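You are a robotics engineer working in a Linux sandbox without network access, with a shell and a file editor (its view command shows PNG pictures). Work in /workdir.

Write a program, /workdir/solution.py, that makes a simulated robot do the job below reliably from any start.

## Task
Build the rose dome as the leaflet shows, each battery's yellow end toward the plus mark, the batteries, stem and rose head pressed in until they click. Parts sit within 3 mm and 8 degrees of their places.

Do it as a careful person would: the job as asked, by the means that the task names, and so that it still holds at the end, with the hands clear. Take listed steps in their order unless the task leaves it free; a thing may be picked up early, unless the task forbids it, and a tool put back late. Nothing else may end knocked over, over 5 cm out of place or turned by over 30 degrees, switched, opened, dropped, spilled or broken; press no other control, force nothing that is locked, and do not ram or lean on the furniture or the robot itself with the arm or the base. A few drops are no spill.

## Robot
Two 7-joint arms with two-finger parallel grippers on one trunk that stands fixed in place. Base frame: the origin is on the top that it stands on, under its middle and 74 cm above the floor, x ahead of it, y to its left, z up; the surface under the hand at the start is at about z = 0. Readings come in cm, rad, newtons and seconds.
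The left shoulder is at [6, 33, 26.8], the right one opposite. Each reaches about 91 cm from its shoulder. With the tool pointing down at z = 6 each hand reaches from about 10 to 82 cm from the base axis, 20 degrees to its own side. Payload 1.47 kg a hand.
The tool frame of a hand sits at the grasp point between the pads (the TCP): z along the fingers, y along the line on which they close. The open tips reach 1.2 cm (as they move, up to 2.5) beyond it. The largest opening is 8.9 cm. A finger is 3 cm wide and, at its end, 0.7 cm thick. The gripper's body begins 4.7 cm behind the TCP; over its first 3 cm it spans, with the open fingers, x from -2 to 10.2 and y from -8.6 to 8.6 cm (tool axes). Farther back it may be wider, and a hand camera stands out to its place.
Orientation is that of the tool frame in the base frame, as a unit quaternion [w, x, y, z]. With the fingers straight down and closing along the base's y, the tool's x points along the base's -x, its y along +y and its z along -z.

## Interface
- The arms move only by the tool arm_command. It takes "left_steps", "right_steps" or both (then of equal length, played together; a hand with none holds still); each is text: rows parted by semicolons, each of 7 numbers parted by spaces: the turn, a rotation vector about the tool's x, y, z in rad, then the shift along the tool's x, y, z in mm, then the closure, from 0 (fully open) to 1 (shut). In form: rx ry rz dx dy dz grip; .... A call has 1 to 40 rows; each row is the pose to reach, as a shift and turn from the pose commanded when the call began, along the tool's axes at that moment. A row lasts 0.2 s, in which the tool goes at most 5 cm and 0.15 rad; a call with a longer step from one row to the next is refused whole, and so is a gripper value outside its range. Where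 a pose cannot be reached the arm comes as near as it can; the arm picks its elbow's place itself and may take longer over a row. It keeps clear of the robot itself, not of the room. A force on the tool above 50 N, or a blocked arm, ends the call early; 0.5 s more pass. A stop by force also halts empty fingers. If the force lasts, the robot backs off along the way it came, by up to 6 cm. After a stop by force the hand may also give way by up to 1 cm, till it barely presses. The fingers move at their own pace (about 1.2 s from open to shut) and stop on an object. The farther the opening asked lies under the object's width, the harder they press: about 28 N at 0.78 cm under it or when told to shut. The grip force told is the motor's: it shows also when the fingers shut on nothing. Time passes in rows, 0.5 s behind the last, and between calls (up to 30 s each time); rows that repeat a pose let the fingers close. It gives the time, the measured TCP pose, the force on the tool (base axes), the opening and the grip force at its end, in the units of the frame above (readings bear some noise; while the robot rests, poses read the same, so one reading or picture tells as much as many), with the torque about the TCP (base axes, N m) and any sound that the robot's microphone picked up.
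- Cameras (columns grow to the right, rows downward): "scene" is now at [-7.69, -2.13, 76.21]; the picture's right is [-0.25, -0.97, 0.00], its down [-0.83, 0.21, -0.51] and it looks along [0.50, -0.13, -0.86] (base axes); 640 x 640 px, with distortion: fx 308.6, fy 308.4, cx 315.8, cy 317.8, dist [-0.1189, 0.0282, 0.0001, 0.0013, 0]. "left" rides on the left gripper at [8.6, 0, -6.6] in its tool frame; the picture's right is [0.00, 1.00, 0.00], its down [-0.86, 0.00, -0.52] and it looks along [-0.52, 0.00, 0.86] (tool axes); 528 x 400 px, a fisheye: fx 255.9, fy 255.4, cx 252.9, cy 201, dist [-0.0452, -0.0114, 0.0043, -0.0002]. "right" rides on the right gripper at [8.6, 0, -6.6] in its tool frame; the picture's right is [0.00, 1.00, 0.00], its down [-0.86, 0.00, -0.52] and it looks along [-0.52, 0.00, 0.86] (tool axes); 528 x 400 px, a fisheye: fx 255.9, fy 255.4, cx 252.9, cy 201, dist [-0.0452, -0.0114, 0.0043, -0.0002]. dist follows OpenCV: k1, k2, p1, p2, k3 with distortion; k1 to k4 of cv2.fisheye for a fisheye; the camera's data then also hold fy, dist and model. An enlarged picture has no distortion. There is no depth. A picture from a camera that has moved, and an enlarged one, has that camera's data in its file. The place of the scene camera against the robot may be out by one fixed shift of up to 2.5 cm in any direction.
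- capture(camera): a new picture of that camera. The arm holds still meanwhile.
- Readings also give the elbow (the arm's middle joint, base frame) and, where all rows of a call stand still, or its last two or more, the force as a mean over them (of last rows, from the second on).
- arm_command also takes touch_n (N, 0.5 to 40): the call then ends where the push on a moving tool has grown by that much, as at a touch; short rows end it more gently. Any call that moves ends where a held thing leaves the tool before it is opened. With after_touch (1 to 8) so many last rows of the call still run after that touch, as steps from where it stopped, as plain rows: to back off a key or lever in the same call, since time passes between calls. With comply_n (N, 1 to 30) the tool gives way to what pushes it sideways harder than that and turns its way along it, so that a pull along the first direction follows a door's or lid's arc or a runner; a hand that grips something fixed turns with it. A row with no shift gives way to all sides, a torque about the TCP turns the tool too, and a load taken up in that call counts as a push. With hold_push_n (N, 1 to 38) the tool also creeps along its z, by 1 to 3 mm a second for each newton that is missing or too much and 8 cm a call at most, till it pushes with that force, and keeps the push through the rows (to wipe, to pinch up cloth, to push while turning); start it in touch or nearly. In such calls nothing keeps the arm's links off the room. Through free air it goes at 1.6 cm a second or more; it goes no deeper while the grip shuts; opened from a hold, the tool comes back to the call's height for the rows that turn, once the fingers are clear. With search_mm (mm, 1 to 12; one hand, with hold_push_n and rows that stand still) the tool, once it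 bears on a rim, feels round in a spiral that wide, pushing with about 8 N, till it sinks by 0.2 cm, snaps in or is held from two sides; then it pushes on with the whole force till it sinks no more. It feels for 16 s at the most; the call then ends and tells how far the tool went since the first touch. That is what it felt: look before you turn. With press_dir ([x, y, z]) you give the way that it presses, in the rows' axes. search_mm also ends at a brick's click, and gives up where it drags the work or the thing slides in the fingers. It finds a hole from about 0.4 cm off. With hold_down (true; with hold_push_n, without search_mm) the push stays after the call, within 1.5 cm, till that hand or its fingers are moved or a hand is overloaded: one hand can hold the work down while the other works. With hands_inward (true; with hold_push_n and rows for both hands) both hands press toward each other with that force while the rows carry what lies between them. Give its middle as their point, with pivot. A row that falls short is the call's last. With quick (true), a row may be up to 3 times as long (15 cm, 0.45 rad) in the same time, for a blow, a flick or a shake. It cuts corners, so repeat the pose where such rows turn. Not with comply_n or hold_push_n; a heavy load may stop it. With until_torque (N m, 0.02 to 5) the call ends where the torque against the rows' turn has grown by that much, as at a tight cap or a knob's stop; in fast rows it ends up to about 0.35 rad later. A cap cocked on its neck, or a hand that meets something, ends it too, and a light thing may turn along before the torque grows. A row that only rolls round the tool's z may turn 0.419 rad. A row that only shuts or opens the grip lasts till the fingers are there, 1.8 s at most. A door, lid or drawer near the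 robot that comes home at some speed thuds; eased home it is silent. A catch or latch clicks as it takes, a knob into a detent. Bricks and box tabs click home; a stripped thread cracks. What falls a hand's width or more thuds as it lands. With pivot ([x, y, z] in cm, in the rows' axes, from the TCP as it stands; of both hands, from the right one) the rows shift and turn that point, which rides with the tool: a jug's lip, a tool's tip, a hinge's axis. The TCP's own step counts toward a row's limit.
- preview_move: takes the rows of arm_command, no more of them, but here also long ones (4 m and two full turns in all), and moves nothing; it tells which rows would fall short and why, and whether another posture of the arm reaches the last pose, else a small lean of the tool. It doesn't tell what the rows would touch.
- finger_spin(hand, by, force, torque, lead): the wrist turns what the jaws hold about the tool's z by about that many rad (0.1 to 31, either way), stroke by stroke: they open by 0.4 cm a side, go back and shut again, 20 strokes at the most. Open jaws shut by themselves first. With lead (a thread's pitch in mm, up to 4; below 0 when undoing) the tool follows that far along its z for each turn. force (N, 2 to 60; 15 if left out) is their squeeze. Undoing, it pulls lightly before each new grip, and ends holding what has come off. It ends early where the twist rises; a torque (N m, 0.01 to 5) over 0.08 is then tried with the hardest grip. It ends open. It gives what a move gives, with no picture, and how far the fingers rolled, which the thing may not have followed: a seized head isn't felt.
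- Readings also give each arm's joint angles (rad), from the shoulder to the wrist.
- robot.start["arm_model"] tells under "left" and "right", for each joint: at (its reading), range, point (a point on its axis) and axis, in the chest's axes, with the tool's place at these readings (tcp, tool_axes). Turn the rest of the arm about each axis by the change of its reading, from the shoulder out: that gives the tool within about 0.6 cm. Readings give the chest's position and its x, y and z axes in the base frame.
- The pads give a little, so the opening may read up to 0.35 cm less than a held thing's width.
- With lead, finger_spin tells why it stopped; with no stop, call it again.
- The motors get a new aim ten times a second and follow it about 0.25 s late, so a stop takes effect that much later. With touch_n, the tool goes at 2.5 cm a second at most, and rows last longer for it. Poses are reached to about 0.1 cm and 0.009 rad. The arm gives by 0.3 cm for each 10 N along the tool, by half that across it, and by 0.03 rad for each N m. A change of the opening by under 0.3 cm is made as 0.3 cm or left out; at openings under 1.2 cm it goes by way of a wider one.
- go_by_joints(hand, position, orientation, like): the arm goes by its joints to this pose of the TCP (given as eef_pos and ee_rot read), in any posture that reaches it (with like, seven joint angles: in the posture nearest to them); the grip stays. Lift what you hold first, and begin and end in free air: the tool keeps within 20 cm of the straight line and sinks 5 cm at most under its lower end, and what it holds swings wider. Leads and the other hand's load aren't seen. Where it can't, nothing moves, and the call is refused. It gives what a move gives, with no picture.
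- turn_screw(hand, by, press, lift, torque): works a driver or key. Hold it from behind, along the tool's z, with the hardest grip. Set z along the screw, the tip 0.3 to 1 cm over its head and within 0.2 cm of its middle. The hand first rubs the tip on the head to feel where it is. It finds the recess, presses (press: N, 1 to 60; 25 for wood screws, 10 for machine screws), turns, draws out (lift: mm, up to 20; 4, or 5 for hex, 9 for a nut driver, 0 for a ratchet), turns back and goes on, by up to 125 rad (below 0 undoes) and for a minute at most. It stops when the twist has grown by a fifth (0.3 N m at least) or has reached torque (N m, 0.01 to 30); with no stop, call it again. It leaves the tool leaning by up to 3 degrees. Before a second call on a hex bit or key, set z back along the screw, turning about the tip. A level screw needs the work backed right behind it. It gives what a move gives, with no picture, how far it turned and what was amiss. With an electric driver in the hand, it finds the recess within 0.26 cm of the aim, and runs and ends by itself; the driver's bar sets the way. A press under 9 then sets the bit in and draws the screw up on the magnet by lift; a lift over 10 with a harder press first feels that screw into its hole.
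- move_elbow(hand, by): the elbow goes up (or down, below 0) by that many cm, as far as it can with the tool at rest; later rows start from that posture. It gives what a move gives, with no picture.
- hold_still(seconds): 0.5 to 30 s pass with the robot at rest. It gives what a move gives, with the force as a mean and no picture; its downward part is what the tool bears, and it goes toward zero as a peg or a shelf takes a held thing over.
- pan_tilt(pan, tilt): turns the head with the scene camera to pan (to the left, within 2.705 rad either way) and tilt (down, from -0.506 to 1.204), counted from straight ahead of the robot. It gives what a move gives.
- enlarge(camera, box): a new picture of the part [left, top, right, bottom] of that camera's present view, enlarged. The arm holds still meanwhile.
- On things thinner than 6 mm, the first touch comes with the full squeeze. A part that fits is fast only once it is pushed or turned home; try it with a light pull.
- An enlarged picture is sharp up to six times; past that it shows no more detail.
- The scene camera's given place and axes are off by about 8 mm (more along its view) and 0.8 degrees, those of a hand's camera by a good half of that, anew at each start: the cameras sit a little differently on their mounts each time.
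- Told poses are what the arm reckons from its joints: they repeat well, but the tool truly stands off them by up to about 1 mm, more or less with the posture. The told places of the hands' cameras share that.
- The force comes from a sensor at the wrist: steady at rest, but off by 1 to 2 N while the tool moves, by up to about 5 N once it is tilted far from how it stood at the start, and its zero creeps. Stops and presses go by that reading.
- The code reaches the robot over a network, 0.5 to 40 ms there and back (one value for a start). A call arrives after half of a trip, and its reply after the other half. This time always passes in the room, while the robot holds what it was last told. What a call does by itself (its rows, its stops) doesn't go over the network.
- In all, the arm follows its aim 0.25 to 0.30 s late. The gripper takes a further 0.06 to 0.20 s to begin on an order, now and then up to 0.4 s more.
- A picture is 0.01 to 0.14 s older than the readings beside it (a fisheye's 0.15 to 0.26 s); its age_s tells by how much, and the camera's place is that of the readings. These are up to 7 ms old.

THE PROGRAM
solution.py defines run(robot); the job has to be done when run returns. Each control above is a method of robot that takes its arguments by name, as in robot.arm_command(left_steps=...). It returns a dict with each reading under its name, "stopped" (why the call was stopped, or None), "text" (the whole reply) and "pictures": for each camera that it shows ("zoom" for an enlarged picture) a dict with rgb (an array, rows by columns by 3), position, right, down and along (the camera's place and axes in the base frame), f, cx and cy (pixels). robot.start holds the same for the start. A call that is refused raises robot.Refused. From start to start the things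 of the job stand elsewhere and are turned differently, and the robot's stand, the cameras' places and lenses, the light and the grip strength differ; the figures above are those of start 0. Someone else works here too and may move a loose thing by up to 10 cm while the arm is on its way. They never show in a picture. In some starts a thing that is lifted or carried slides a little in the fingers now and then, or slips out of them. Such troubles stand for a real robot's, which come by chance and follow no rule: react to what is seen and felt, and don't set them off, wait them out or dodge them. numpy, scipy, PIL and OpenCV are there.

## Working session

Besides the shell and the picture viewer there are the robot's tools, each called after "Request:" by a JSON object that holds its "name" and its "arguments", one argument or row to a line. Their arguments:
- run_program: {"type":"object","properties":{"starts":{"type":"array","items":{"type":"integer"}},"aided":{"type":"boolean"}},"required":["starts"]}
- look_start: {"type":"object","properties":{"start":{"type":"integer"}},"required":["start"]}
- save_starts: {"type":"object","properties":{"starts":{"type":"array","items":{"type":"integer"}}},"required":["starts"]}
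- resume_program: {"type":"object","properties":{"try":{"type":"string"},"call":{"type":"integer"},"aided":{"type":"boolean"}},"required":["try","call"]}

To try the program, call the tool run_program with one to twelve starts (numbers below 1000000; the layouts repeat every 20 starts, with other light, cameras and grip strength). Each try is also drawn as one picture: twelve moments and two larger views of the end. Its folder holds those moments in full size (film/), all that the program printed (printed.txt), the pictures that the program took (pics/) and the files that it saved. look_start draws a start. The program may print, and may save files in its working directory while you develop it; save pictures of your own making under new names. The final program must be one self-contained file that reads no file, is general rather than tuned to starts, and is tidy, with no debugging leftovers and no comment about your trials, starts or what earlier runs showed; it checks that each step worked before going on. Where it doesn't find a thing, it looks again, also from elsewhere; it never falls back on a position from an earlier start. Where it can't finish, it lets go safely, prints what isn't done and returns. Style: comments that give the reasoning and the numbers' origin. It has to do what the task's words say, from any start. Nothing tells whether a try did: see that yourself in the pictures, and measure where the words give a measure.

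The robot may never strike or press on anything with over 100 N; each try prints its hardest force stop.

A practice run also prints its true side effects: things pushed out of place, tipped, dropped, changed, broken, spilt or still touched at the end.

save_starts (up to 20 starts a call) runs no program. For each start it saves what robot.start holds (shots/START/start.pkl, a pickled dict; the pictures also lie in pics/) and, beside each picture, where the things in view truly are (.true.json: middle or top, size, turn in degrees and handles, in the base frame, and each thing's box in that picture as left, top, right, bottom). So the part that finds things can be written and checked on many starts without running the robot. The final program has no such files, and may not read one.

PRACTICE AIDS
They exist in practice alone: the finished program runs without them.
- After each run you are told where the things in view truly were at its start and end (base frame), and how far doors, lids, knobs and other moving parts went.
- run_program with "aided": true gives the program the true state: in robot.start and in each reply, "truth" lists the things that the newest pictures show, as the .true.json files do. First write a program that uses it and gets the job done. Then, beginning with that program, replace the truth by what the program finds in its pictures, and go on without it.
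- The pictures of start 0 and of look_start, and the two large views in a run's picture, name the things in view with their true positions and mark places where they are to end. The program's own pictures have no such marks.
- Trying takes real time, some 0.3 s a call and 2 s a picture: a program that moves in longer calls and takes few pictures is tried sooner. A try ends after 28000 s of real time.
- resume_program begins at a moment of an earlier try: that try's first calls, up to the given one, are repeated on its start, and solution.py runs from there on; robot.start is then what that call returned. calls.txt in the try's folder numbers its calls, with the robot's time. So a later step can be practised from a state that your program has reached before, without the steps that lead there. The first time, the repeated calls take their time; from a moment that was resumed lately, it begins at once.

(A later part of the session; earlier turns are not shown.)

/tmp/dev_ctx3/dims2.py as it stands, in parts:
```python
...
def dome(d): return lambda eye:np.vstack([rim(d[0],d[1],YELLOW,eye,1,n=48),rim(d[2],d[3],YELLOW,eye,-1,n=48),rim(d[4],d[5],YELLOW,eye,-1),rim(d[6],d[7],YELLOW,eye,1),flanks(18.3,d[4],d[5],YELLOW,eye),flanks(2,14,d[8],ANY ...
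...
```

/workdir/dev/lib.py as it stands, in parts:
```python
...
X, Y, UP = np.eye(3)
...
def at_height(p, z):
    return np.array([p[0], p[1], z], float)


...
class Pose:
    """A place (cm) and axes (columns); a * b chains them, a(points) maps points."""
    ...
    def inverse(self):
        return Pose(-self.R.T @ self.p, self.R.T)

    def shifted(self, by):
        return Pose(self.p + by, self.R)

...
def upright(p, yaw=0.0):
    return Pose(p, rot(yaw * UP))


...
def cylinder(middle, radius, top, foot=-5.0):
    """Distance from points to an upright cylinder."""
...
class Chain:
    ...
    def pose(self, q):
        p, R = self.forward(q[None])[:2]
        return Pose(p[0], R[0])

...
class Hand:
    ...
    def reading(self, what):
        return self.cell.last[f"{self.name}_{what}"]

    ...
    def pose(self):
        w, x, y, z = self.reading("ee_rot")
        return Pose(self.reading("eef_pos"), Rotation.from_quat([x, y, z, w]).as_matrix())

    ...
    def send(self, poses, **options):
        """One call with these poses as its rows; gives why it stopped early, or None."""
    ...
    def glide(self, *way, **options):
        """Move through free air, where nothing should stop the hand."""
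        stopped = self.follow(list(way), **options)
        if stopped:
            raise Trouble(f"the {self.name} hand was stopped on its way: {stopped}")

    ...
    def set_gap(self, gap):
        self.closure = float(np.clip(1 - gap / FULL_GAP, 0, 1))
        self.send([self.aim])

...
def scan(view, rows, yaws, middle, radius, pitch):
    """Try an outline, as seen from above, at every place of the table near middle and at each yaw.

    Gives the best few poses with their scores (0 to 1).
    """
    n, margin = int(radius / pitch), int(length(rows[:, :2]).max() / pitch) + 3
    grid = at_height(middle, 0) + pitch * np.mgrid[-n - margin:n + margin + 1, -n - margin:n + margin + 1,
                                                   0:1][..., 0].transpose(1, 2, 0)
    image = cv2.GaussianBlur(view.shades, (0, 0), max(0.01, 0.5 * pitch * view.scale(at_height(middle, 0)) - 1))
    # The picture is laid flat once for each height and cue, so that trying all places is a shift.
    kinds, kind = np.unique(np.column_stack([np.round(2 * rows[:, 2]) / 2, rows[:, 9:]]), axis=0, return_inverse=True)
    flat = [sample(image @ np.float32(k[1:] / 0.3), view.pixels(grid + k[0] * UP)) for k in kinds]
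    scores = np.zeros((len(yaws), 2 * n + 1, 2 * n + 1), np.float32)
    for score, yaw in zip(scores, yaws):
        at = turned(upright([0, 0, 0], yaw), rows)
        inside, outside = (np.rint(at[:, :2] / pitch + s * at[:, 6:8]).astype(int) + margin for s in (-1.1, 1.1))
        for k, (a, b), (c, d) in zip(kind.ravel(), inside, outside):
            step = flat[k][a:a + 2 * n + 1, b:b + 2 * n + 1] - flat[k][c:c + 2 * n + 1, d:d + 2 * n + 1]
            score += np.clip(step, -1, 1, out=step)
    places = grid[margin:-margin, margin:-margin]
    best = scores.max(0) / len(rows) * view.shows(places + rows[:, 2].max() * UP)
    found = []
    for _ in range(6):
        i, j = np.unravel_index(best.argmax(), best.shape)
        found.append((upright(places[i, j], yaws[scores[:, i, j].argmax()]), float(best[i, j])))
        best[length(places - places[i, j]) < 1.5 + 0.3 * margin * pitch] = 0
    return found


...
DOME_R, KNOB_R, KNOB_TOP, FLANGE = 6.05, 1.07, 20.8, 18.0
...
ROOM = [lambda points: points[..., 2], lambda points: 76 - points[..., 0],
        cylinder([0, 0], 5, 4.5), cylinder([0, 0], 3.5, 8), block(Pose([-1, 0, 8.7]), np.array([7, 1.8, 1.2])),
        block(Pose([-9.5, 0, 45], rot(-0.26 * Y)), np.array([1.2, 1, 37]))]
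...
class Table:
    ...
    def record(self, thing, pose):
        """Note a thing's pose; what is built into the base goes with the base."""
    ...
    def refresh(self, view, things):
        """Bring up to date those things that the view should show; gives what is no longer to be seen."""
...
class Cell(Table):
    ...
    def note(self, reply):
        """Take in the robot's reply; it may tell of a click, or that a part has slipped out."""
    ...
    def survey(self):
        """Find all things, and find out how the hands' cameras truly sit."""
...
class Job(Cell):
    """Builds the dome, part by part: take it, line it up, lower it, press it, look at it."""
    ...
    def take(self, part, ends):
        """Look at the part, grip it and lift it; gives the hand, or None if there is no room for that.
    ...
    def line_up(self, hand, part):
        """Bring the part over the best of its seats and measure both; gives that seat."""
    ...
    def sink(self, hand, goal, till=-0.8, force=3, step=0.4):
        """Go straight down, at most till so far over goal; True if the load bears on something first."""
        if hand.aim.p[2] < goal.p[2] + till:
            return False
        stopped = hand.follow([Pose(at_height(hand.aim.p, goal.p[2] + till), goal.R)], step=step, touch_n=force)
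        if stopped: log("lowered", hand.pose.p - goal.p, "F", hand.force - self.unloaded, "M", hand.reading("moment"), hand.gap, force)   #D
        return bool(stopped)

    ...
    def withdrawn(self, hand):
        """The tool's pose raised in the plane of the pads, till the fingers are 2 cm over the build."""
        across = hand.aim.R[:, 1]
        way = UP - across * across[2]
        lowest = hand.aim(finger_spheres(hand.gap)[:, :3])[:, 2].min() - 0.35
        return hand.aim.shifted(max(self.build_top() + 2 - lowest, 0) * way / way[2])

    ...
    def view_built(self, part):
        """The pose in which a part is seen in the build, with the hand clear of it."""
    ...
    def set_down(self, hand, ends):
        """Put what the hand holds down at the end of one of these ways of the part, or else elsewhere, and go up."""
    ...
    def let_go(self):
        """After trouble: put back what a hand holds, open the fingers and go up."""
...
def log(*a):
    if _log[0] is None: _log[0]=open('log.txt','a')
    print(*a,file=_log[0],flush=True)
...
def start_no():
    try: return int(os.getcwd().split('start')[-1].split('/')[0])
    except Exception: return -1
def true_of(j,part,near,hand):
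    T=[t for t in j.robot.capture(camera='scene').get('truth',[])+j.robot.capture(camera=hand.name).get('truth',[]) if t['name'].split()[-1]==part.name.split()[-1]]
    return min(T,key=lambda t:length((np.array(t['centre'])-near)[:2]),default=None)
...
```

View /tmp/m.png

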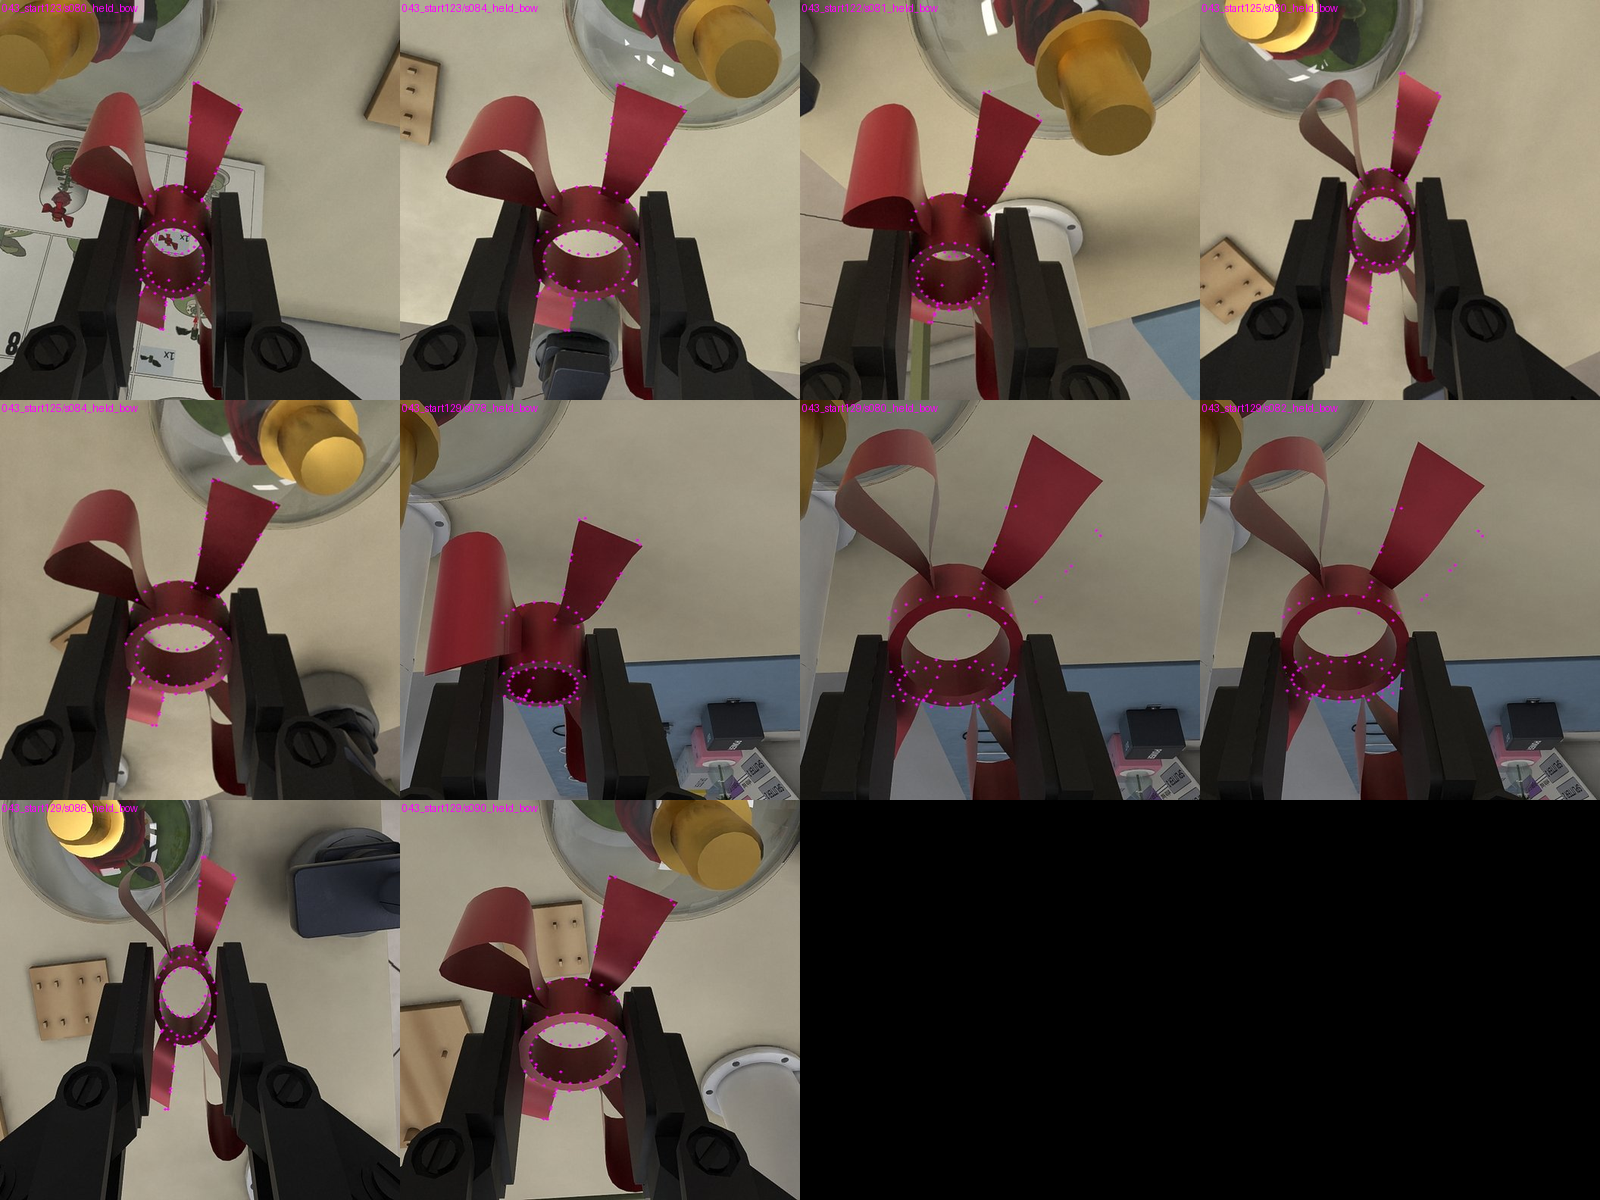

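View /tmp/m2.png

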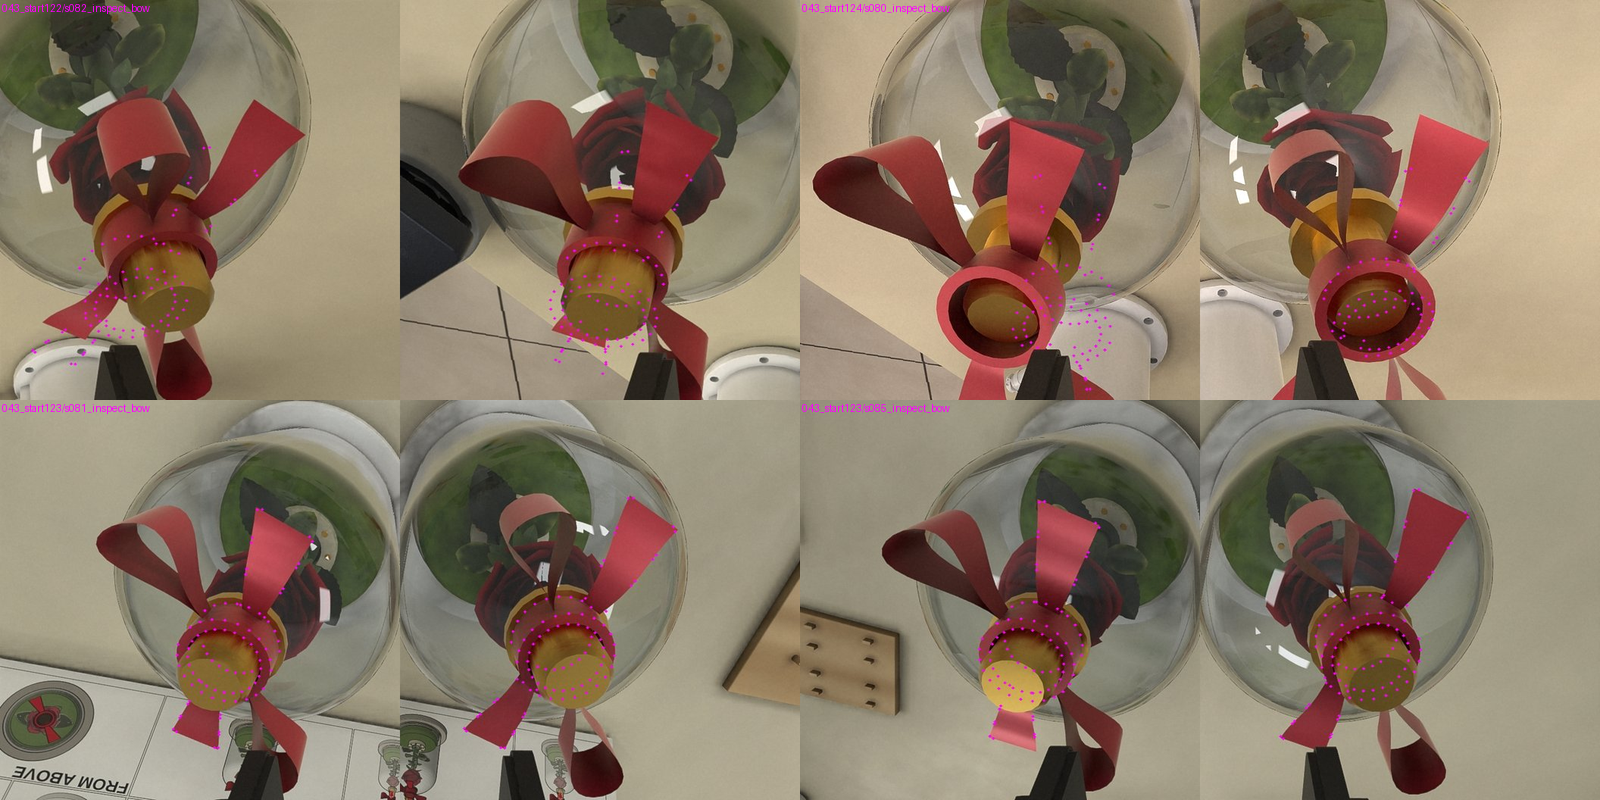

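```bash
cd /workdir; cat > /tmp/bowexp.py <<'E'

def fake_build(j):
    j.survey(); bow=j.parts[10]; ROOM.append(cylinder(j.base.pose.p,7.4,6.4))
    j.dome.seat=Pose(); bow.height=FLANGE; j.record(j.base,upright(at_height(j.dome.pose.p,0),0.3)); j.base.obstacles=lambda:[]
    j.landmarks=lambda:(knob_outline,)*2; j.centre_dome=lambda p:None
    vb=j.view_built; j.view_built=lambda p: None if p is j.dome else vb(p)
    j.things=[t for t in j.things if t is not j.base and t is not j.dome]+[j.dome]; j.refresh=lambda v,t:Job.refresh(j,v,[bow]); return bow
def run(robot):
    j=Job(robot); bow=fake_build(j); n=start_no(); home=bow.pose
    def st(h,w): log(w,'gap',h.gap,h.reading('finger_force'),'over',(h.pose.p-goal.p),'F',h.force-j.unloaded)
    for k in range(4):
        try:
            log('=====',k,bow.name,0); bow.squeeze=(1.8,0)[(k+n)%2]; bow.tries*=0; j.record(j.base,upright(j.base.pose.p,k*.8+n))
            hand=j.take(bow,j.ways_in); seat=j.line_up(hand,bow); goal=j.base.pose*seat*hand.held.inverse()
            hand.glide(Pose(at_height(goal.p,hand.aim.p[2]),goal.R)); j.unloaded=hand.force
            j.sink(hand,goal,3.2); st(hand,'above')
            j.sink(hand,goal,2.2,3,.1); st(hand,'touch')
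            j.note(robot.hold_still(seconds=1)); st(hand,'wait')
            if hand.gap<2.8:
                hand.send([hand.aim.shifted(-.1*UP)]*4); st(hand,'push')
            if hand.gap<2.8:
                hand.part=None; hand.set_gap(2.45); st(hand,'2.45'); hand.send([hand.aim]*3); st(hand,'2.45'); hand.set_gap(2.75); st(hand,'2.75')
            for f in (3,6): j.sink(hand,goal,force=f,step=.2); st(hand,'down')
            hand.part=None; bow.seat=seat; j.record(bow,j.base.pose*seat); j.builder=hand,j.base.pose.inverse()*j.withdrawn(hand); hand.set_gap(bow.loose); hand.glide(j.withdrawn(hand),step=1.5)
            j.view_built(bow); t=true_of(j,bow,j.base.pose.p,hand); log('TRUE',t and (t['centre'],t['yaw'],t['tilt']),np.degrees(bow.pose.yaw))
            bow.pose=upright(bow.pose.p,np.radians(t['yaw'])); bow.seat=None; bow.gauge_built=lambda v,g:(g,1.)
            hand=j.take(bow,lambda p:[[home.shifted(6*UP),home]]); del bow.gauge_built; j.set_down(hand,[[home.shifted(6*UP),home]])
        except Trouble as e:
            log('TROUBLE',e); return j.let_go()
E
cat dev/lib.py /tmp/bowexp.py > solution.py; python3 -c "import solution"
```

```text
(no output)
```

Request:
{"name": "run_program", "arguments": {
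  "starts": [123,128],
  "aided": true
}}

```text
start 123: the program ran to its end; ended at 367 s after 277 calls; force stops 0; side effects: none; picture: runs/044_start123/film.png
truly, at the start (base frame, cm): marble dome base middle [42.8, 1.6, 3.2], turned 41.0 degrees; moss cover middle [11.3, -12.4, 2.0], turned 71.0 degrees; light ring middle [64.5, 31.7, 0.6], turned 3.0 degrees; large leaf pair middle [9.4, 13.4, 0.9], turned 48.0 degrees; small leaf trio middle [33.8, 56.5, 0.9], turned 41.0 degrees; sepal star middle [45.1, 18.6, 0.6], turned -162.0 degrees; clear dome middle [45.4, -23.5, 10.4], turned 5.0 degrees; satin bow middle [30.3, -19.8, 1.4], turned 59.0 degrees; battery middle [22.0, -8.4, 0.7], turned 127.0 degrees; battery middle [28.2, -7.0, 0.7], turned 64.0 degrees; rose stem middle [47.8, 44.0, 5.1], turned -90.0 degrees; silk rose head middle [31.9, 17.7, 2.2], turned 167.0 degrees; battery rest middle [26.5, 21.2, 0.6], turned -95.0 degrees; leaflet middle [68.2, -4.4, 13.3], turned -90.0 degrees; peg board middle [43.8, 35.5, 1.4], turned -90.0 degrees
truly, at the end (base frame, cm): marble dome base middle [42.8, 1.6, 3.2], turned 41.0 degrees; moss cover middle [11.3, -12.4, 2.0], turned 71.0 degrees; light ring middle [64.5, 31.7, 0.6], turned 3.0 degrees; large leaf pair middle [9.4, 13.4, 0.9], turned 48.0 degrees; small leaf trio middle [33.8, 56.5, 0.9], turned 41.0 degrees; sepal star middle [45.1, 18.6, 0.6], turned -162.0 degrees; clear dome middle [45.6, -23.3, 10.4], turned 8.0 degrees; satin bow middle [45.5, -23.6, 21.1], turned 117.0 degrees; battery middle [22.0, -8.4, 0.7], turned 127.0 degrees; battery middle [28.2, -7.0, 0.7], turned 64.0 degrees; rose stem middle [47.8, 44.0, 5.1], turned -90.0 degrees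; silk rose head middle [31.9, 17.7, 2.2], turned 167.0 degrees; leaflet middle [68.2, -4.4, 13.3], turned -90.0 degrees

start 128: the program ran to its end; ended at 448 s after 347 calls; force stops 0; side effects: none; picture: runs/044_start128/film.png
truly, at the start (base frame, cm): marble dome base middle [37.1, 5.6, 3.2], turned 0.0 degrees; moss cover middle [15.7, -17.6, 2.0], turned 173.0 degrees; light ring middle [31.1, 31.8, 0.6], turned -12.0 degrees; large leaf pair middle [28.6, 39.5, 0.9], turned -180.0 degrees; small leaf trio middle [50.3, 33.0, 1.9], turned 12.0 degrees; sepal star middle [28.0, 19.5, 0.6], turned -150.0 degrees; clear dome middle [47.0, -32.9, 10.4], turned 84.0 degrees; satin bow middle [30.9, -27.7, 1.4], turned -34.0 degrees; battery middle [22.7, -2.4, 0.7], turned 111.0 degrees; battery middle [26.7, 25.3, 0.7], turned -167.0 degrees; rose stem middle [50.0, 43.4, 5.1], turned -95.0 degrees; silk rose head middle [8.7, 12.0, 2.0], turned 88.0 degrees; leaflet middle [58.4, 0.0, 13.3], turned -90.0 degrees; peg board middle [45.2, 35.4, 1.4], turned -95.0 degrees; twine spool middle [74.8, 62.0, 3.4], turned -90.0 degrees
truly, at the end (base frame, cm): marble dome base middle [37.1, 5.6, 3.2], turned 0.0 degrees; moss cover middle [15.7, -17.6, 2.0], turned 173.0 degrees; light ring middle [31.1, 31.8, 0.6], turned -12.0 degrees; large leaf pair middle [28.6, 39.5, 0.9], turned -180.0 degrees; small leaf trio middle [50.3, 33.0, 1.9], turned 12.0 degrees; sepal star middle [28.0, 19.5, 0.6], turned -150.0 degrees; clear dome middle [47.2, -32.8, 10.4], turned 84.0 degrees; satin bow middle [30.9, -27.7, 1.4], turned 148.0 degrees; battery middle [22.7, -2.4, 0.7], turned 111.0 degrees; battery middle [26.7, 25.3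, 0.7], turned -167.0 degrees; rose stem middle [50.0, 43.4, 5.1], turned -95.0 degrees; silk rose head middle [8.7, 12.0, 2.0], turned 88.0 degrees
```

```bash
cd /workdir; for s in 123 128; do echo "--- $s"; sed -n '/===== /,$p' runs/044_start$s/log.txt | grep -v -E "cpu|^plan|^backdrop|^glance|^base|^lowered|^gauge" | cut -c1-150; done
```

```text
--- 123
===== 0 bow 0
closed 2.16 27.4 off [-0.01 -0.05 -0.01] F [-0.1 -0.2  1.2]
held [-0.08  0.01  0.  ] [0.16 0.53 0.3 ] score 0.41 gap 1.87
above gap 1.87 28.4 over [-0.    0.01  3.22] F [ 0.  -0.1 -0.1]
touch gap 1.87 28.3 over [-0.04  0.03  2.74] F [0.  0.2 0.6]
wait gap 1.87 27.6 over [-0.03  0.02  2.74] F [0.1 0.1 0.3]
push gap 1.87 27.7 over [-0.03  0.01  2.74] F [ 0.4 -0.4  2.4]
2.45 gap 2.57 1.8 over [-0.04 -0.01  2.64] F [0.1 0.  0. ]
2.45 gap 2.57 1.4 over [-0.04 -0.01  2.64] F [ 0.  -0.1  0. ]
2.75 gap 2.83 0.0 over [-0.04 -0.01  2.64] F [ 0.  -0.1 -0.1]
down gap 2.83 0.1 over [ 0.02 -0.    0.97] F [0.2 0.  0.2]
down gap 2.93 2.0 over [ 0.04 -0.05  0.89] F [-0.3  0.6 -0.2]
inspect [-0.01  0.06 -0.02] turn 10.8 score 0.52
TRUE ([45.4, -23.4, 19.4], 16.0, 0) 27.380879498293286
closed 2.93 27.8 off [0.05 0.01 0.03] F [ 0.  -0.3  0.7]
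===== 1 bow 0
closed 2.4 15.7 off [ 0.04 -0.02  0.01] F [-0.1 -0.1  1.1]
held [ 0.02 -0.03 -0.01] [-0.15  0.01  0.01] score 0.62 gap 2.04
above gap 2.04 10.6 over [0.   0.04 3.25] F [0.  0.1 0. ]
touch gap 2.88 27.8 over [ 0.01 -0.01  2.21] F [0.1 0.2 0.1]
wait gap 2.88 27.9 over [ 0.   -0.01  2.21] F [0.  0.3 0. ]
down gap 2.88 28.3 over [-0.04  0.01 -0.07] F [-0.2  0.1  0.7]
down gap 2.88 27.8 over [-0.04  0.01 -0.07] F [-0.1  0.2  0.6]
inspect [ 0.03  0.09 -0.03] turn 1.7 score 0.42
TRUE ([45.5, -23.3, 19.4], -109.0, 0) -106.78249766943152
closed 2.88 28.4 off [ 0.01  0.01 -0.02] F [0.5 0.1 0.1]
===== 2 bow 0
closed 2.11 27.6 off [-0.01  0.    0.03] F [ 0.5  0.2 -0.4]
held [-0.11  0.01 -0.  ] [-0.01  0.5   0.02] score 0.48 gap 1.87
above gap 1.87 28.1 over [0.01 0.01 3.19] F [-0.3  0.1  0.3]
touch gap 1.87 28.0 over [ 0.02 -0.01  2.81] F [-0.4 -0.1  0.9]
wait gap 1.87 27.5 over [ 0.03 -0.01  2.81] F [-0.2  0.1  0.7]
push gap 1.87 27.8 over [ 0.04 -0.01  2.81] F [-0.1 -0.2  3. ]
2.45 gap 2.57 2.1 over [ 0.01 -0.02  2.68] F [ 0.1 -0.2  0.5]
2.45 gap 2.81 7.0 over [-0.01 -0.04  2.72] F [0.2 0.  0.7]
2.75 gap 2.88 3.4 over [-0.01 -0.02  2.69] F [0.1 0.2 0.6]
down gap 2.83 2.6 over [ 0.01 -0.02  2.69] F [0.2 0.1 0.7]
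down gap 2.81 2.4 over [0.05 0.01 2.66] F [0.  0.1 0.4]
inspect [ 0.83 -0.87 -0.08] turn 20.6 score 0.13
TRUE ([45.5, -23.6, 21.1], 117.0, 17) 119.05412962880308
TROUBLE from close by it is not where it was seen
--- 128
===== 0 bow 0
closed 2.37 15.5 off [-0.01 -0.03  0.07] F [-0.2  0.5  0.3]
held [-0.08 -0.04 -0.  ] [-0.02 -0.31  0.36] score 0.57 gap 2.16
above gap 2.16 9.1 over [ 0.02 -0.    3.19] F [ 0.2 -0.1  0. ]
touch gap 2.16 9.2 over [0.02 0.02 2.66] F [-0.2  0.   0.5]
wait gap 2.16 9.2 over [0.02 0.02 2.66] F [-0.2  0.   0.3]
push gap 2.16 8.9 over [0.04 0.02 2.66] F [-0.1  0.   2.7]
2.45 gap 2.48 2.1 over [0.05 0.01 2.56] F [ 0.1 -0.2  0. ]
2.45 gap 2.53 1.7 over [0.05 0.01 2.56] F [ 0.1 -0.1 -0.1]
2.75 gap 2.81 0.0 over [0.05 0.01 2.56] F [ 0.  -0.1  0. ]
down gap 2.81 0.0 over [0.04 0.03 1.06] F [-0.1 -0.1  0.4]
down gap 2.81 0.4 over [0.05 0.05 1.  ] F [ 0.2 -0.3  0.4]
inspect [-0.01 -0.03 -0.05] turn 2.2 score 0.42
TRUE ([46.9, -32.8, 19.4], -49.0, 0) 133.85977908562307
closed 2.92 28.1 off [-0.01  0.04  0.  ] F [ 0.1  0.6 -0.4]
===== 1 bow 0
closed 2.28 27.7 off [0.02 0.01 0.01] F [-0.1  0.6  0.3]
held [ 0.11  0.01 -0.  ] [ 0.25 -0.46  0.02] score 0.57 gap 1.91
above gap 1.91 27.7 over [ 0.01 -0.01  3.18] F [ 0.1  0.1 -0.2]
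touch gap 1.91 27.6 over [ 0.   -0.01  2.74] F [-0.3  0.   0.2]
wait gap 1.91 27.8 over [ 0.   -0.01  2.74] F [-0.2 -0.1  0. ]
push gap 1.91 28.0 over [ 0.02 -0.    2.74] F [-0.2 -0.1  2.3]
2.45 gap 2.53 1.8 over [-0.07  0.01  2.6 ] F [ 0.  -0.1 -0.1]
2.45 gap 2.55 2.7 over [-0.06  0.01  2.61] F [-0.1 -0.3 -0.2]
2.75 gap 2.83 0.1 over [-0.06  0.01  2.61] F [ 0.  -0.1  0. ]
down gap 2.88 1.2 over [0.   0.04 1.06] F [0.4 0.1 1. ]
down gap 2.88 1.7 over [0.   0.04 1.06] F [-0.4 -0.1  0.8]
inspect [ 0.02  0.06 -0.01] turn 2.1 score 0.48
TRUE ([47.0, -32.8, 19.4], -3.0, 0) -0.3035947639614743
closed 2.92 27.7 off [-0.02 -0.04  0.03] F [ 0.   0.7 -0.3]
===== 2 bow 0
closed 2.37 14.5 off [-0.    0.    0.05] F [0.1 0.8 0. ]
held [ 0.1   0.04 -0.  ] [-0.08 -0.13  0.07] score 0.54 gap 2.16
above gap 2.16 9.0 over [0.02 0.01 3.16] F [-0.3 -0.1 -0.4]
touch gap 2.88 27.4 over [-0.    0.04  2.17] F [-0.2 -0.1 -0.5]
wait gap 2.88 27.8 over [0.01 0.04 2.2 ] F [-0.3 -0.1 -0.4]
down gap 2.88 27.8 over [ 0.02  0.02 -0.07] F [-0.1  0.   0.1]
down gap 2.88 28.1 over [ 0.05  0.01 -0.07] F [-0.1  0.1  0.2]
inspect [ 0.1   0.03 -0.05] turn 1.5 score 0.48
TRUE ([47.1, -32.8, 19.4], 44.0, 0) 45.53302678743378
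closed 2.92 27.7 off [-0.   -0.02  0.01] F [0.2 0.8 0.1]
===== 3 bow 0
closed 2.12 26.8 off [-0.02 -0.02  0.05] F [-0.3  0.8  0.4]
held [ 0.01  0.02 -0.  ] [-0.07  0.05  0.17] score 0.57 gap 1.91
above gap 1.91 28.0 over [-0.02 -0.05  3.21] F [-0.1  0.   0.2]
touch gap 1.91 27.6 over [-0.   -0.05  2.67] F [-0.3 -0.1  0.6]
wait gap 1.91 28.4 over [-0.   -0.04  2.67] F [-0.3 -0.1  0.3]
push gap 1.91 28.1 over [ 0.02 -0.04  2.67] F [-0.4 -0.1  2.7]
2.45 gap 2.53 1.9 over [ 0.02 -0.03  2.55] F [-0.1  0.1  0.2]
2.45 gap 2.53 1.6 over [ 0.03 -0.03  2.56] F [-0.1  0.2  0.1]
2.75 gap 2.83 1.0 over [0.03 0.07 2.57] F [-0.2  0.1  0.1]
down gap 2.88 2.7 over [ 0.01 -0.05  1.98] F [ 0.  -0.2  0.2]
down gap 2.83 1.8 over [ 0.05 -0.    0.64] F [-0.3  0.   0.2]
inspect [ 0.1   0.03 -0.11] turn 4.2 score 0.47
TRUE ([47.2, -32.8, 19.4], 87.0, 0) 91.36964974867092
closed 2.92 28.0 off [ 0.    0.01 -0.03] F [ 0.1  1.  -0.5]
```

```bash
cd /workdir; python3 - <<'E'
s=open('/tmp/bowexp.py').read()
a=s.index("            j.sink(hand,goal,2.2,3,.1)"); b=s.index("            hand.part=None; bow.seat=seat")
s=s[:a]+'''            for f in (3,6,9):
                if hand.gap<2.8: j.sink(hand,goal,2.2,f,.15); st(hand,'touch%d'%f)
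            for g in (2.3,2.6):
              if hand.gap<2.8:
                hand.part=None; hand.set_gap(g); st(hand,'eased%.1f'%g)
                if hand.gap<2.8: j.sink(hand,goal,2.2,2,.15); st(hand,'touch')
            if hand.gap>=2.8: hand.set_gap(0)
            for f in (3,6,9):
                j.sink(hand,goal,force=f,step=.3); st(hand,'down')
                if hand.pose.p[2]-goal.p[2]<.3: break
'''+s[b:]
s=s.replace("bow.squeeze=(1.8,0)[(k+n)%2]","bow.squeeze=(1.8,2.0)[(k+n)%2]; log('sq',bow.squeeze)").replace("range(4)","range(6)")
open('/tmp/bowexp.py','w').write(s)
E
cat dev/lib.py /tmp/bowexp.py > solution.py; python3 -c "import solution"
```

```text
(no output)
```

Request:
{"name": "run_program", "arguments": {
  "starts": [122,124,127,129],
  "aided": true
}}

```text
start 122: the program ran to its end; ended at 337 s after 262 calls; force stops 0; side effects: none; picture: runs/045_start122/film.png
truly, at the start (base frame, cm): marble dome base middle [21.7, -1.4, 3.2], turned -96.0 degrees; moss cover middle [43.9, -6.1, 2.0], turned -87.0 degrees; light ring middle [33.5, 43.6, 0.6], turned 63.0 degrees; large leaf pair middle [42.5, 49.9, 1.9], turned 100.0 degrees; small leaf trio middle [43.1, 22.0, 0.9], turned 31.0 degrees; sepal star middle [49.8, 10.3, 0.6], turned 96.0 degrees; clear dome middle [47.6, -33.0, 10.4], turned 147.0 degrees; satin bow middle [23.0, -30.8, 1.4], turned -106.0 degrees; battery middle [37.2, 9.9, 0.7], turned 60.0 degrees; battery middle [25.0, 47.5, 0.7], turned -79.0 degrees; rose stem middle [50.3, 48.3, 5.1], turned -90.0 degrees; silk rose head middle [31.2, 27.7, 3.6], turned -73.0 degrees; leaflet middle [65.9, 1.1, 13.3], turned -86.0 degrees; peg board middle [46.3, 39.8, 1.4], turned -90.0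 degrees; battery rest middle [29.2, 27.2, 0.6], turned -104.0 degrees
truly, at the end (base frame, cm): marble dome base middle [21.7, -1.4, 3.2], turned -96.0 degrees; moss cover middle [43.9, -6.1, 2.0], turned -87.0 degrees; light ring middle [33.5, 43.6, 0.6], turned 63.0 degrees; large leaf pair middle [42.5, 49.9, 1.9], turned 100.0 degrees; small leaf trio middle [43.1, 22.0, 0.9], turned 31.0 degrees; sepal star middle [49.8, 10.3, 0.6], turned 96.0 degrees; clear dome middle [47.6, -33.0, 10.4], turned 147.0 degrees; satin bow middle [47.6, -32.9, 19.4], turned 60.0 degrees; battery middle [37.2, 9.9, 0.7], turned 60.0 degrees; battery middle [25.0, 47.5, 0.7], turned -79.0 degrees; rose stem middle [50.3, 48.3, 5.1], turned -90.0 degrees; silk rose head middle [31.2, 27.7, 3.6], turned -73.0 degrees; floral foam block middle [73.0, -40.8, 5.5], turned -99.0 degrees; floral foam block middle [73.8, -50.0, 5.5], turned -86.0 degrees

start 124: the program ran to its end; ended at 230 s after 175 calls; force stops 0; side effects: none; picture: runs/045_start124/film.png
truly, at the start (base frame, cm): marble dome base middle [21.8, -12.1, 3.2], turned -96.0 degrees; moss cover middle [3.2, -21.6, 2.0], turned 0.0 degrees; light ring middle [37.7, -26.6, 0.6], turned -11.0 degrees; large leaf pair middle [42.6, 7.6, 0.9], turned -29.0 degrees; small leaf trio middle [34.0, 45.1, 0.9], turned 104.0 degrees; sepal star middle [37.7, -5.4, 0.6], turned -139.0 degrees; clear dome middle [41.9, -43.3, 10.4], turned 177.0 degrees; satin bow middle [15.9, -51.1, 1.4], turned -52.0 degrees; battery middle [26.3, 1.4, 0.7], turned -19.0 degrees; battery middle [35.3, -12.3, 0.7], turned -81.0 degrees; rose stem middle [42.8, 34.0, 5.1], turned -90.0 degrees; silk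 rose head middle [49.2, 33.5, 2.0], turned -153.0 degrees; battery rest middle [23.3, 9.5, 0.6], turned -90.0 degrees; peg board middle [38.8, 25.5, 1.4], turned -90.0 degrees; leaflet middle [62.0, -17.4, 13.3], turned -93.0 degrees; floral foam block middle [68.0, -55.8, 5.5], turned -99.0 degrees
truly, at the end (base frame, cm): marble dome base middle [21.8, -12.1, 3.2], turned -96.0 degrees; moss cover middle [3.2, -21.6, 2.0], turned 0.0 degrees; light ring middle [37.7, -26.6, 0.6], turned -11.0 degrees; large leaf pair middle [42.6, 7.6, 0.9], turned -29.0 degrees; small leaf trio middle [34.0, 45.1, 0.9], turned 104.0 degrees; sepal star middle [37.7, -5.4, 0.6], turned -139.0 degrees; clear dome middle [41.9, -43.1, 10.4], turned 177.0 degrees; satin bow middle [15.5, -58.6, 1.4], turned 129.0 degrees; battery middle [26.3, 1.4, 0.7], turned -19.0 degrees; battery middle [35.3, -12.3, 0.7], turned -81.0 degrees; rose stem middle [42.8, 34.0, 5.1], turned -90.0 degrees; silk rose head middle [49.2, 33.5, 2.0], turned -153.0 degrees

start 127: the program ran to its end; ended at 564 s after 449 calls; force stops 0; side effects: none; picture: runs/045_start127/film.png
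truly, at the start (base frame, cm): marble dome base middle [35.3, -5.9, 3.2], turned -105.0 degrees; moss cover middle [24.0, -24.3, 2.0], turned 170.0 degrees; light ring middle [49.3, -14.1, 0.6], turned -114.0 degrees; large leaf pair middle [37.8, 35.3, 1.9], turned 38.0 degrees; small leaf trio middle [19.1, 0.2, 1.7], turned 66.0 degrees; sepal star middle [32.6, 11.4, 0.6], turned 79.0 degrees; clear dome middle [46.1, -28.0, 10.4], turned -1.0 degrees; satin bow middle [29.8, -40.0, 1.4], turned -153.0 degrees; battery middle [35.4, -21.6, 0.7], turned -40.0 degrees; battery middle [61.9, 25.3, 0.7], turned 120.0 degrees; rose stem middle [47.8, 34.0, 5.1], turned -90.0 degrees; silk rose head middle [23.4, 20.9, 2.0], turned -109.0 degrees; peg board middle [43.8, 25.5, 1.4], turned -90.0 degrees; leaflet middle [66.3, -3.3, 13.3], turned -87.0 degrees; battery rest middle [16.1, -0.3, 0.6], turned -87.0 degrees
truly, at the end (base frame, cm): marble dome base middle [35.3, -5.9, 3.2], turned -105.0 degrees; moss cover middle [24.0, -24.3, 2.0], turned 170.0 degrees; light ring middle [49.3, -14.1, 0.6], turned -114.0 degrees; large leaf pair middle [37.8, 35.3, 1.9], turned 38.0 degrees; small leaf trio middle [19.1, 0.2, 1.7], turned 66.0 degrees; sepal star middle [32.6, 11.4, 0.6], turned 79.0 degrees; clear dome middle [46.2, -27.8, 10.4], turned -2.0 degrees; satin bow middle [29.8, -39.9, 1.4], turned 24.0 degrees; battery middle [35.4, -21.6, 0.7], turned -40.0 degrees; battery middle [61.9, 25.3, 0.7], turned 120.0 degrees; rose stem middle [47.8, 34.0, 5.1], turned -90.0 degrees; silk rose head middle [23.4, 20.9, 2.0], turned -109.0 degrees

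start 129: the program ran to its end; ended at 351 s after 270 calls; force stops 0; side effects: none; picture: runs/045_start129/film.png
truly, at the start (base frame, cm): marble dome base middle [19.4, -7.0, 3.2], turned 111.0 degrees; moss cover middle [46.6, -22.0, 2.0], turned -83.0 degrees; light ring middle [22.4, 21.9, 0.6], turned 113.0 degrees; large leaf pair middle [29.7, 37.5, 0.9], turned 95.0 degrees; small leaf trio middle [46.4, 27.4, 1.9], turned 97.0 degrees; sepal star middle [9.2, 8.1, 0.6], turned -16.0 degrees; clear dome middle [50.3, -40.8, 10.4], turned -104.0 degrees; satin bow middle [17.3, -43.4, 1.4], turned -154.0 degrees; battery middle [22.6, -25.4, 0.7], turned 20.0 degrees; battery middle [45.2, -6.1, 0.7], turned 23.0 degrees; rose stem middle [49.7, 36.7, 5.1], turned -89.0 degrees; silk rose head middle [50.4, 14.1, 2.5], turned -126.0 degrees; leaflet middle [66.6, -6.9, 13.3], turned -93.0 degrees; battery rest middle [28.3, 9.5, 0.6], turned -90.0 degrees; peg board middle [45.9, 28.1, 1.4], turned -89.0 degrees
truly, at the end (base frame, cm): marble dome base middle [19.4, -7.0, 3.2], turned 111.0 degrees; moss cover middle [46.6, -22.0, 2.0], turned -83.0 degrees; light ring middle [22.4, 21.9, 0.6], turned 113.0 degrees; large leaf pair middle [29.7, 37.5, 0.9], turned 95.0 degrees; small leaf trio middle [46.4, 27.4, 1.9], turned 97.0 degrees; sepal star middle [9.2, 8.1, 0.6], turned -16.0 degrees; clear dome middle [50.7, -41.0, 10.4], turned -103.0 degrees; satin bow middle [49.8, -41.4, 21.1], turned 104.0 degrees; battery middle [22.6, -25.4, 0.7], turned 20.0 degrees; battery middle [45.2, -6.1, 0.7], turned 23.0 degrees; rose stem middle [49.7, 36.7, 5.1], turned -89.0 degrees; silk rose head middle [50.4, 14.1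, 2.5], turned -126.0 degrees; leaflet middle [66.6, -6.9, 13.3], turned -93.0 degrees; floral foam block middle [73.0, -55.8, 5.5], turned -99.0 degrees
```

```bash
cd /workdir; for s in 122 124 127 129; do echo "--- $s"; sed -n '/===== /,$p' runs/045_start$s/log.txt | grep -E "^sq|^above|^touch|^eased|^down|^TRUE|TROUB|SLIP|^inspect" | sed -E 's/ F \[.*//; s/over \[ *(\S+) +(\S+) +(\S+) *\]/@\3/; s/gap //; s/inspect \[.*\] //' | tr '\n' '|' | sed 's/sq/\nsq/g' | cut -c1-330; echo; done
```

```text
--- 122

sq 1.8|above 2.12 8.9 @3.23|touch3 2.88 27.2 @2.24|down 2.88 28.3 @-0.13|turn 1.3 score 0.46|TRUE ([47.6, -32.9, 19.4], 148.0, 0) -29.914896796793027|
sq 2.0|above 2.16 6.2 @3.2|touch3 2.88 28.0 @2.24|down 2.88 28.6 @0.03|turn 1.6 score 0.42|TRUE ([47.6, -33.0, 19.4], 14.0, 0) 15.921721957573581|
sq 1.8|above 2.08 9.7 @3.18|touch3 2.88 27.9 @2.27|down 2.88 28.2 @-0.01|turn 9.0 score 0.13|TRUE ([47.6, -32.9, 19.4], 60.0, 0) 61.75834678414196|TROUBLE from close by it is not where it was seen|

--- 124

sq 1.8|above 2.04 10.3 @3.23|touch3 2.04 10.8 @2.73|touch6 2.04 10.4 @2.74|touch9 2.04 10.7 @2.71|eased2.3 2.39 2.2 @2.69|touch 2.39 2.3 @2.7|eased2.6 2.69 4.1 @2.7|touch 2.83 6.7 @2.7|down 2.88 27.8 @1.52|down 2.88 28.3 @1.51|down 2.88 28.0 @1.5|turn 2.6 score 0.55|TRUE ([41.9, -43.1, 19.4], -98.0, 0) 84.67666190919067|
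sq 2.0|TROUBLE the fingers closed to 2.0 cm, and not on it|

--- 127

sq 2.0|above 2.2 5.4 @3.19|touch3 2.84 22.2 @2.15|down 2.88 27.3 @0.01|turn 9.8 score 0.15|TRUE ([46.1, -28.0, 19.4], -106.0, 0) 76.56399897356114|
sq 1.8|above 2.12 7.5 @3.2|touch3 2.81 23.9 @2.73|down 2.88 28.1 @0.01|turn 1.0 score 0.11|TRUE ([46.1, -27.9, 19.4], 120.0, 0) 122.40062364859074|
sq 2.0|above 2.16 6.4 @3.22|touch3 2.88 23.6 @2.22|down 2.88 27.9 @-0.01|turn 1.4 score 0.41|TRUE ([46.2, -28.0, 19.4], -13.0, 0) -11.762756928625935|
sq 1.8|above 2.08 8.4 @3.15|touch3 2.81 25.5 @2.75|down 2.88 28.1 @-0.01|turn 0.9 score 0.14|TRUE ([46.2, -28.0, 19.4], 32.0, 0) 34.07387006313462|
sq 2.0|above 2.16 5.8 @3.2|touch3 2.88 23.3 @2.29|down 2.88 27.5 @-0.06|turn 10.0 score 0.13|TRUE ([46.3, -27.8, 19.4], 78.0, 0) 79.91049339340574|
sq 1.8|above 2.08 8.2 @3.24|touch3 2.76 25.0 @2.71|touch6 2.88 28.0 @2.17|down 2.88 27.9 @-0.|turn 1.7 score 0.12|TRUE ([46.1, -27.7, 19.4], 124.0, 0) 125.74711696044908|

--- 129

sq 2.0|above 2.15 7.2 @3.18|touch3 2.87 28.2 @2.17|down 2.87 28.0 @-0.03|turn 1.6 score 0.41|TRUE ([50.4, -40.8, 19.4], -171.0, 0) 11.155555832823179|
sq 1.8|above 2.03 10.4 @3.16|touch3 2.75 28.3 @2.76|touch6 2.87 27.9 @2.13|down 2.87 27.8 @-0.03|turn 1.8 score 0.36|TRUE ([50.5, -40.7, 19.4], 55.0, 0) 56.99218002637784|
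sq 2.0|above 2.12 6.2 @3.17|touch3 2.12 6.7 @2.99|touch6 2.12 7.0 @2.99|touch9 2.12 6.7 @2.97|eased2.3 2.32 0.4 @3.02|touch 2.32 0.5 @3.02|eased2.6 2.64 0.0 @3.01|touch 2.64 0.0 @2.84|down 2.64 0.1 @2.84|down 2.64 0.0 @2.76|down 2.73 2.5 @2.48|turn 13.1 score 0.07|TRUE ([49.8, -41.4, 21.1], 104.0, 39) 102.828804394724|TROUBLE fr
```

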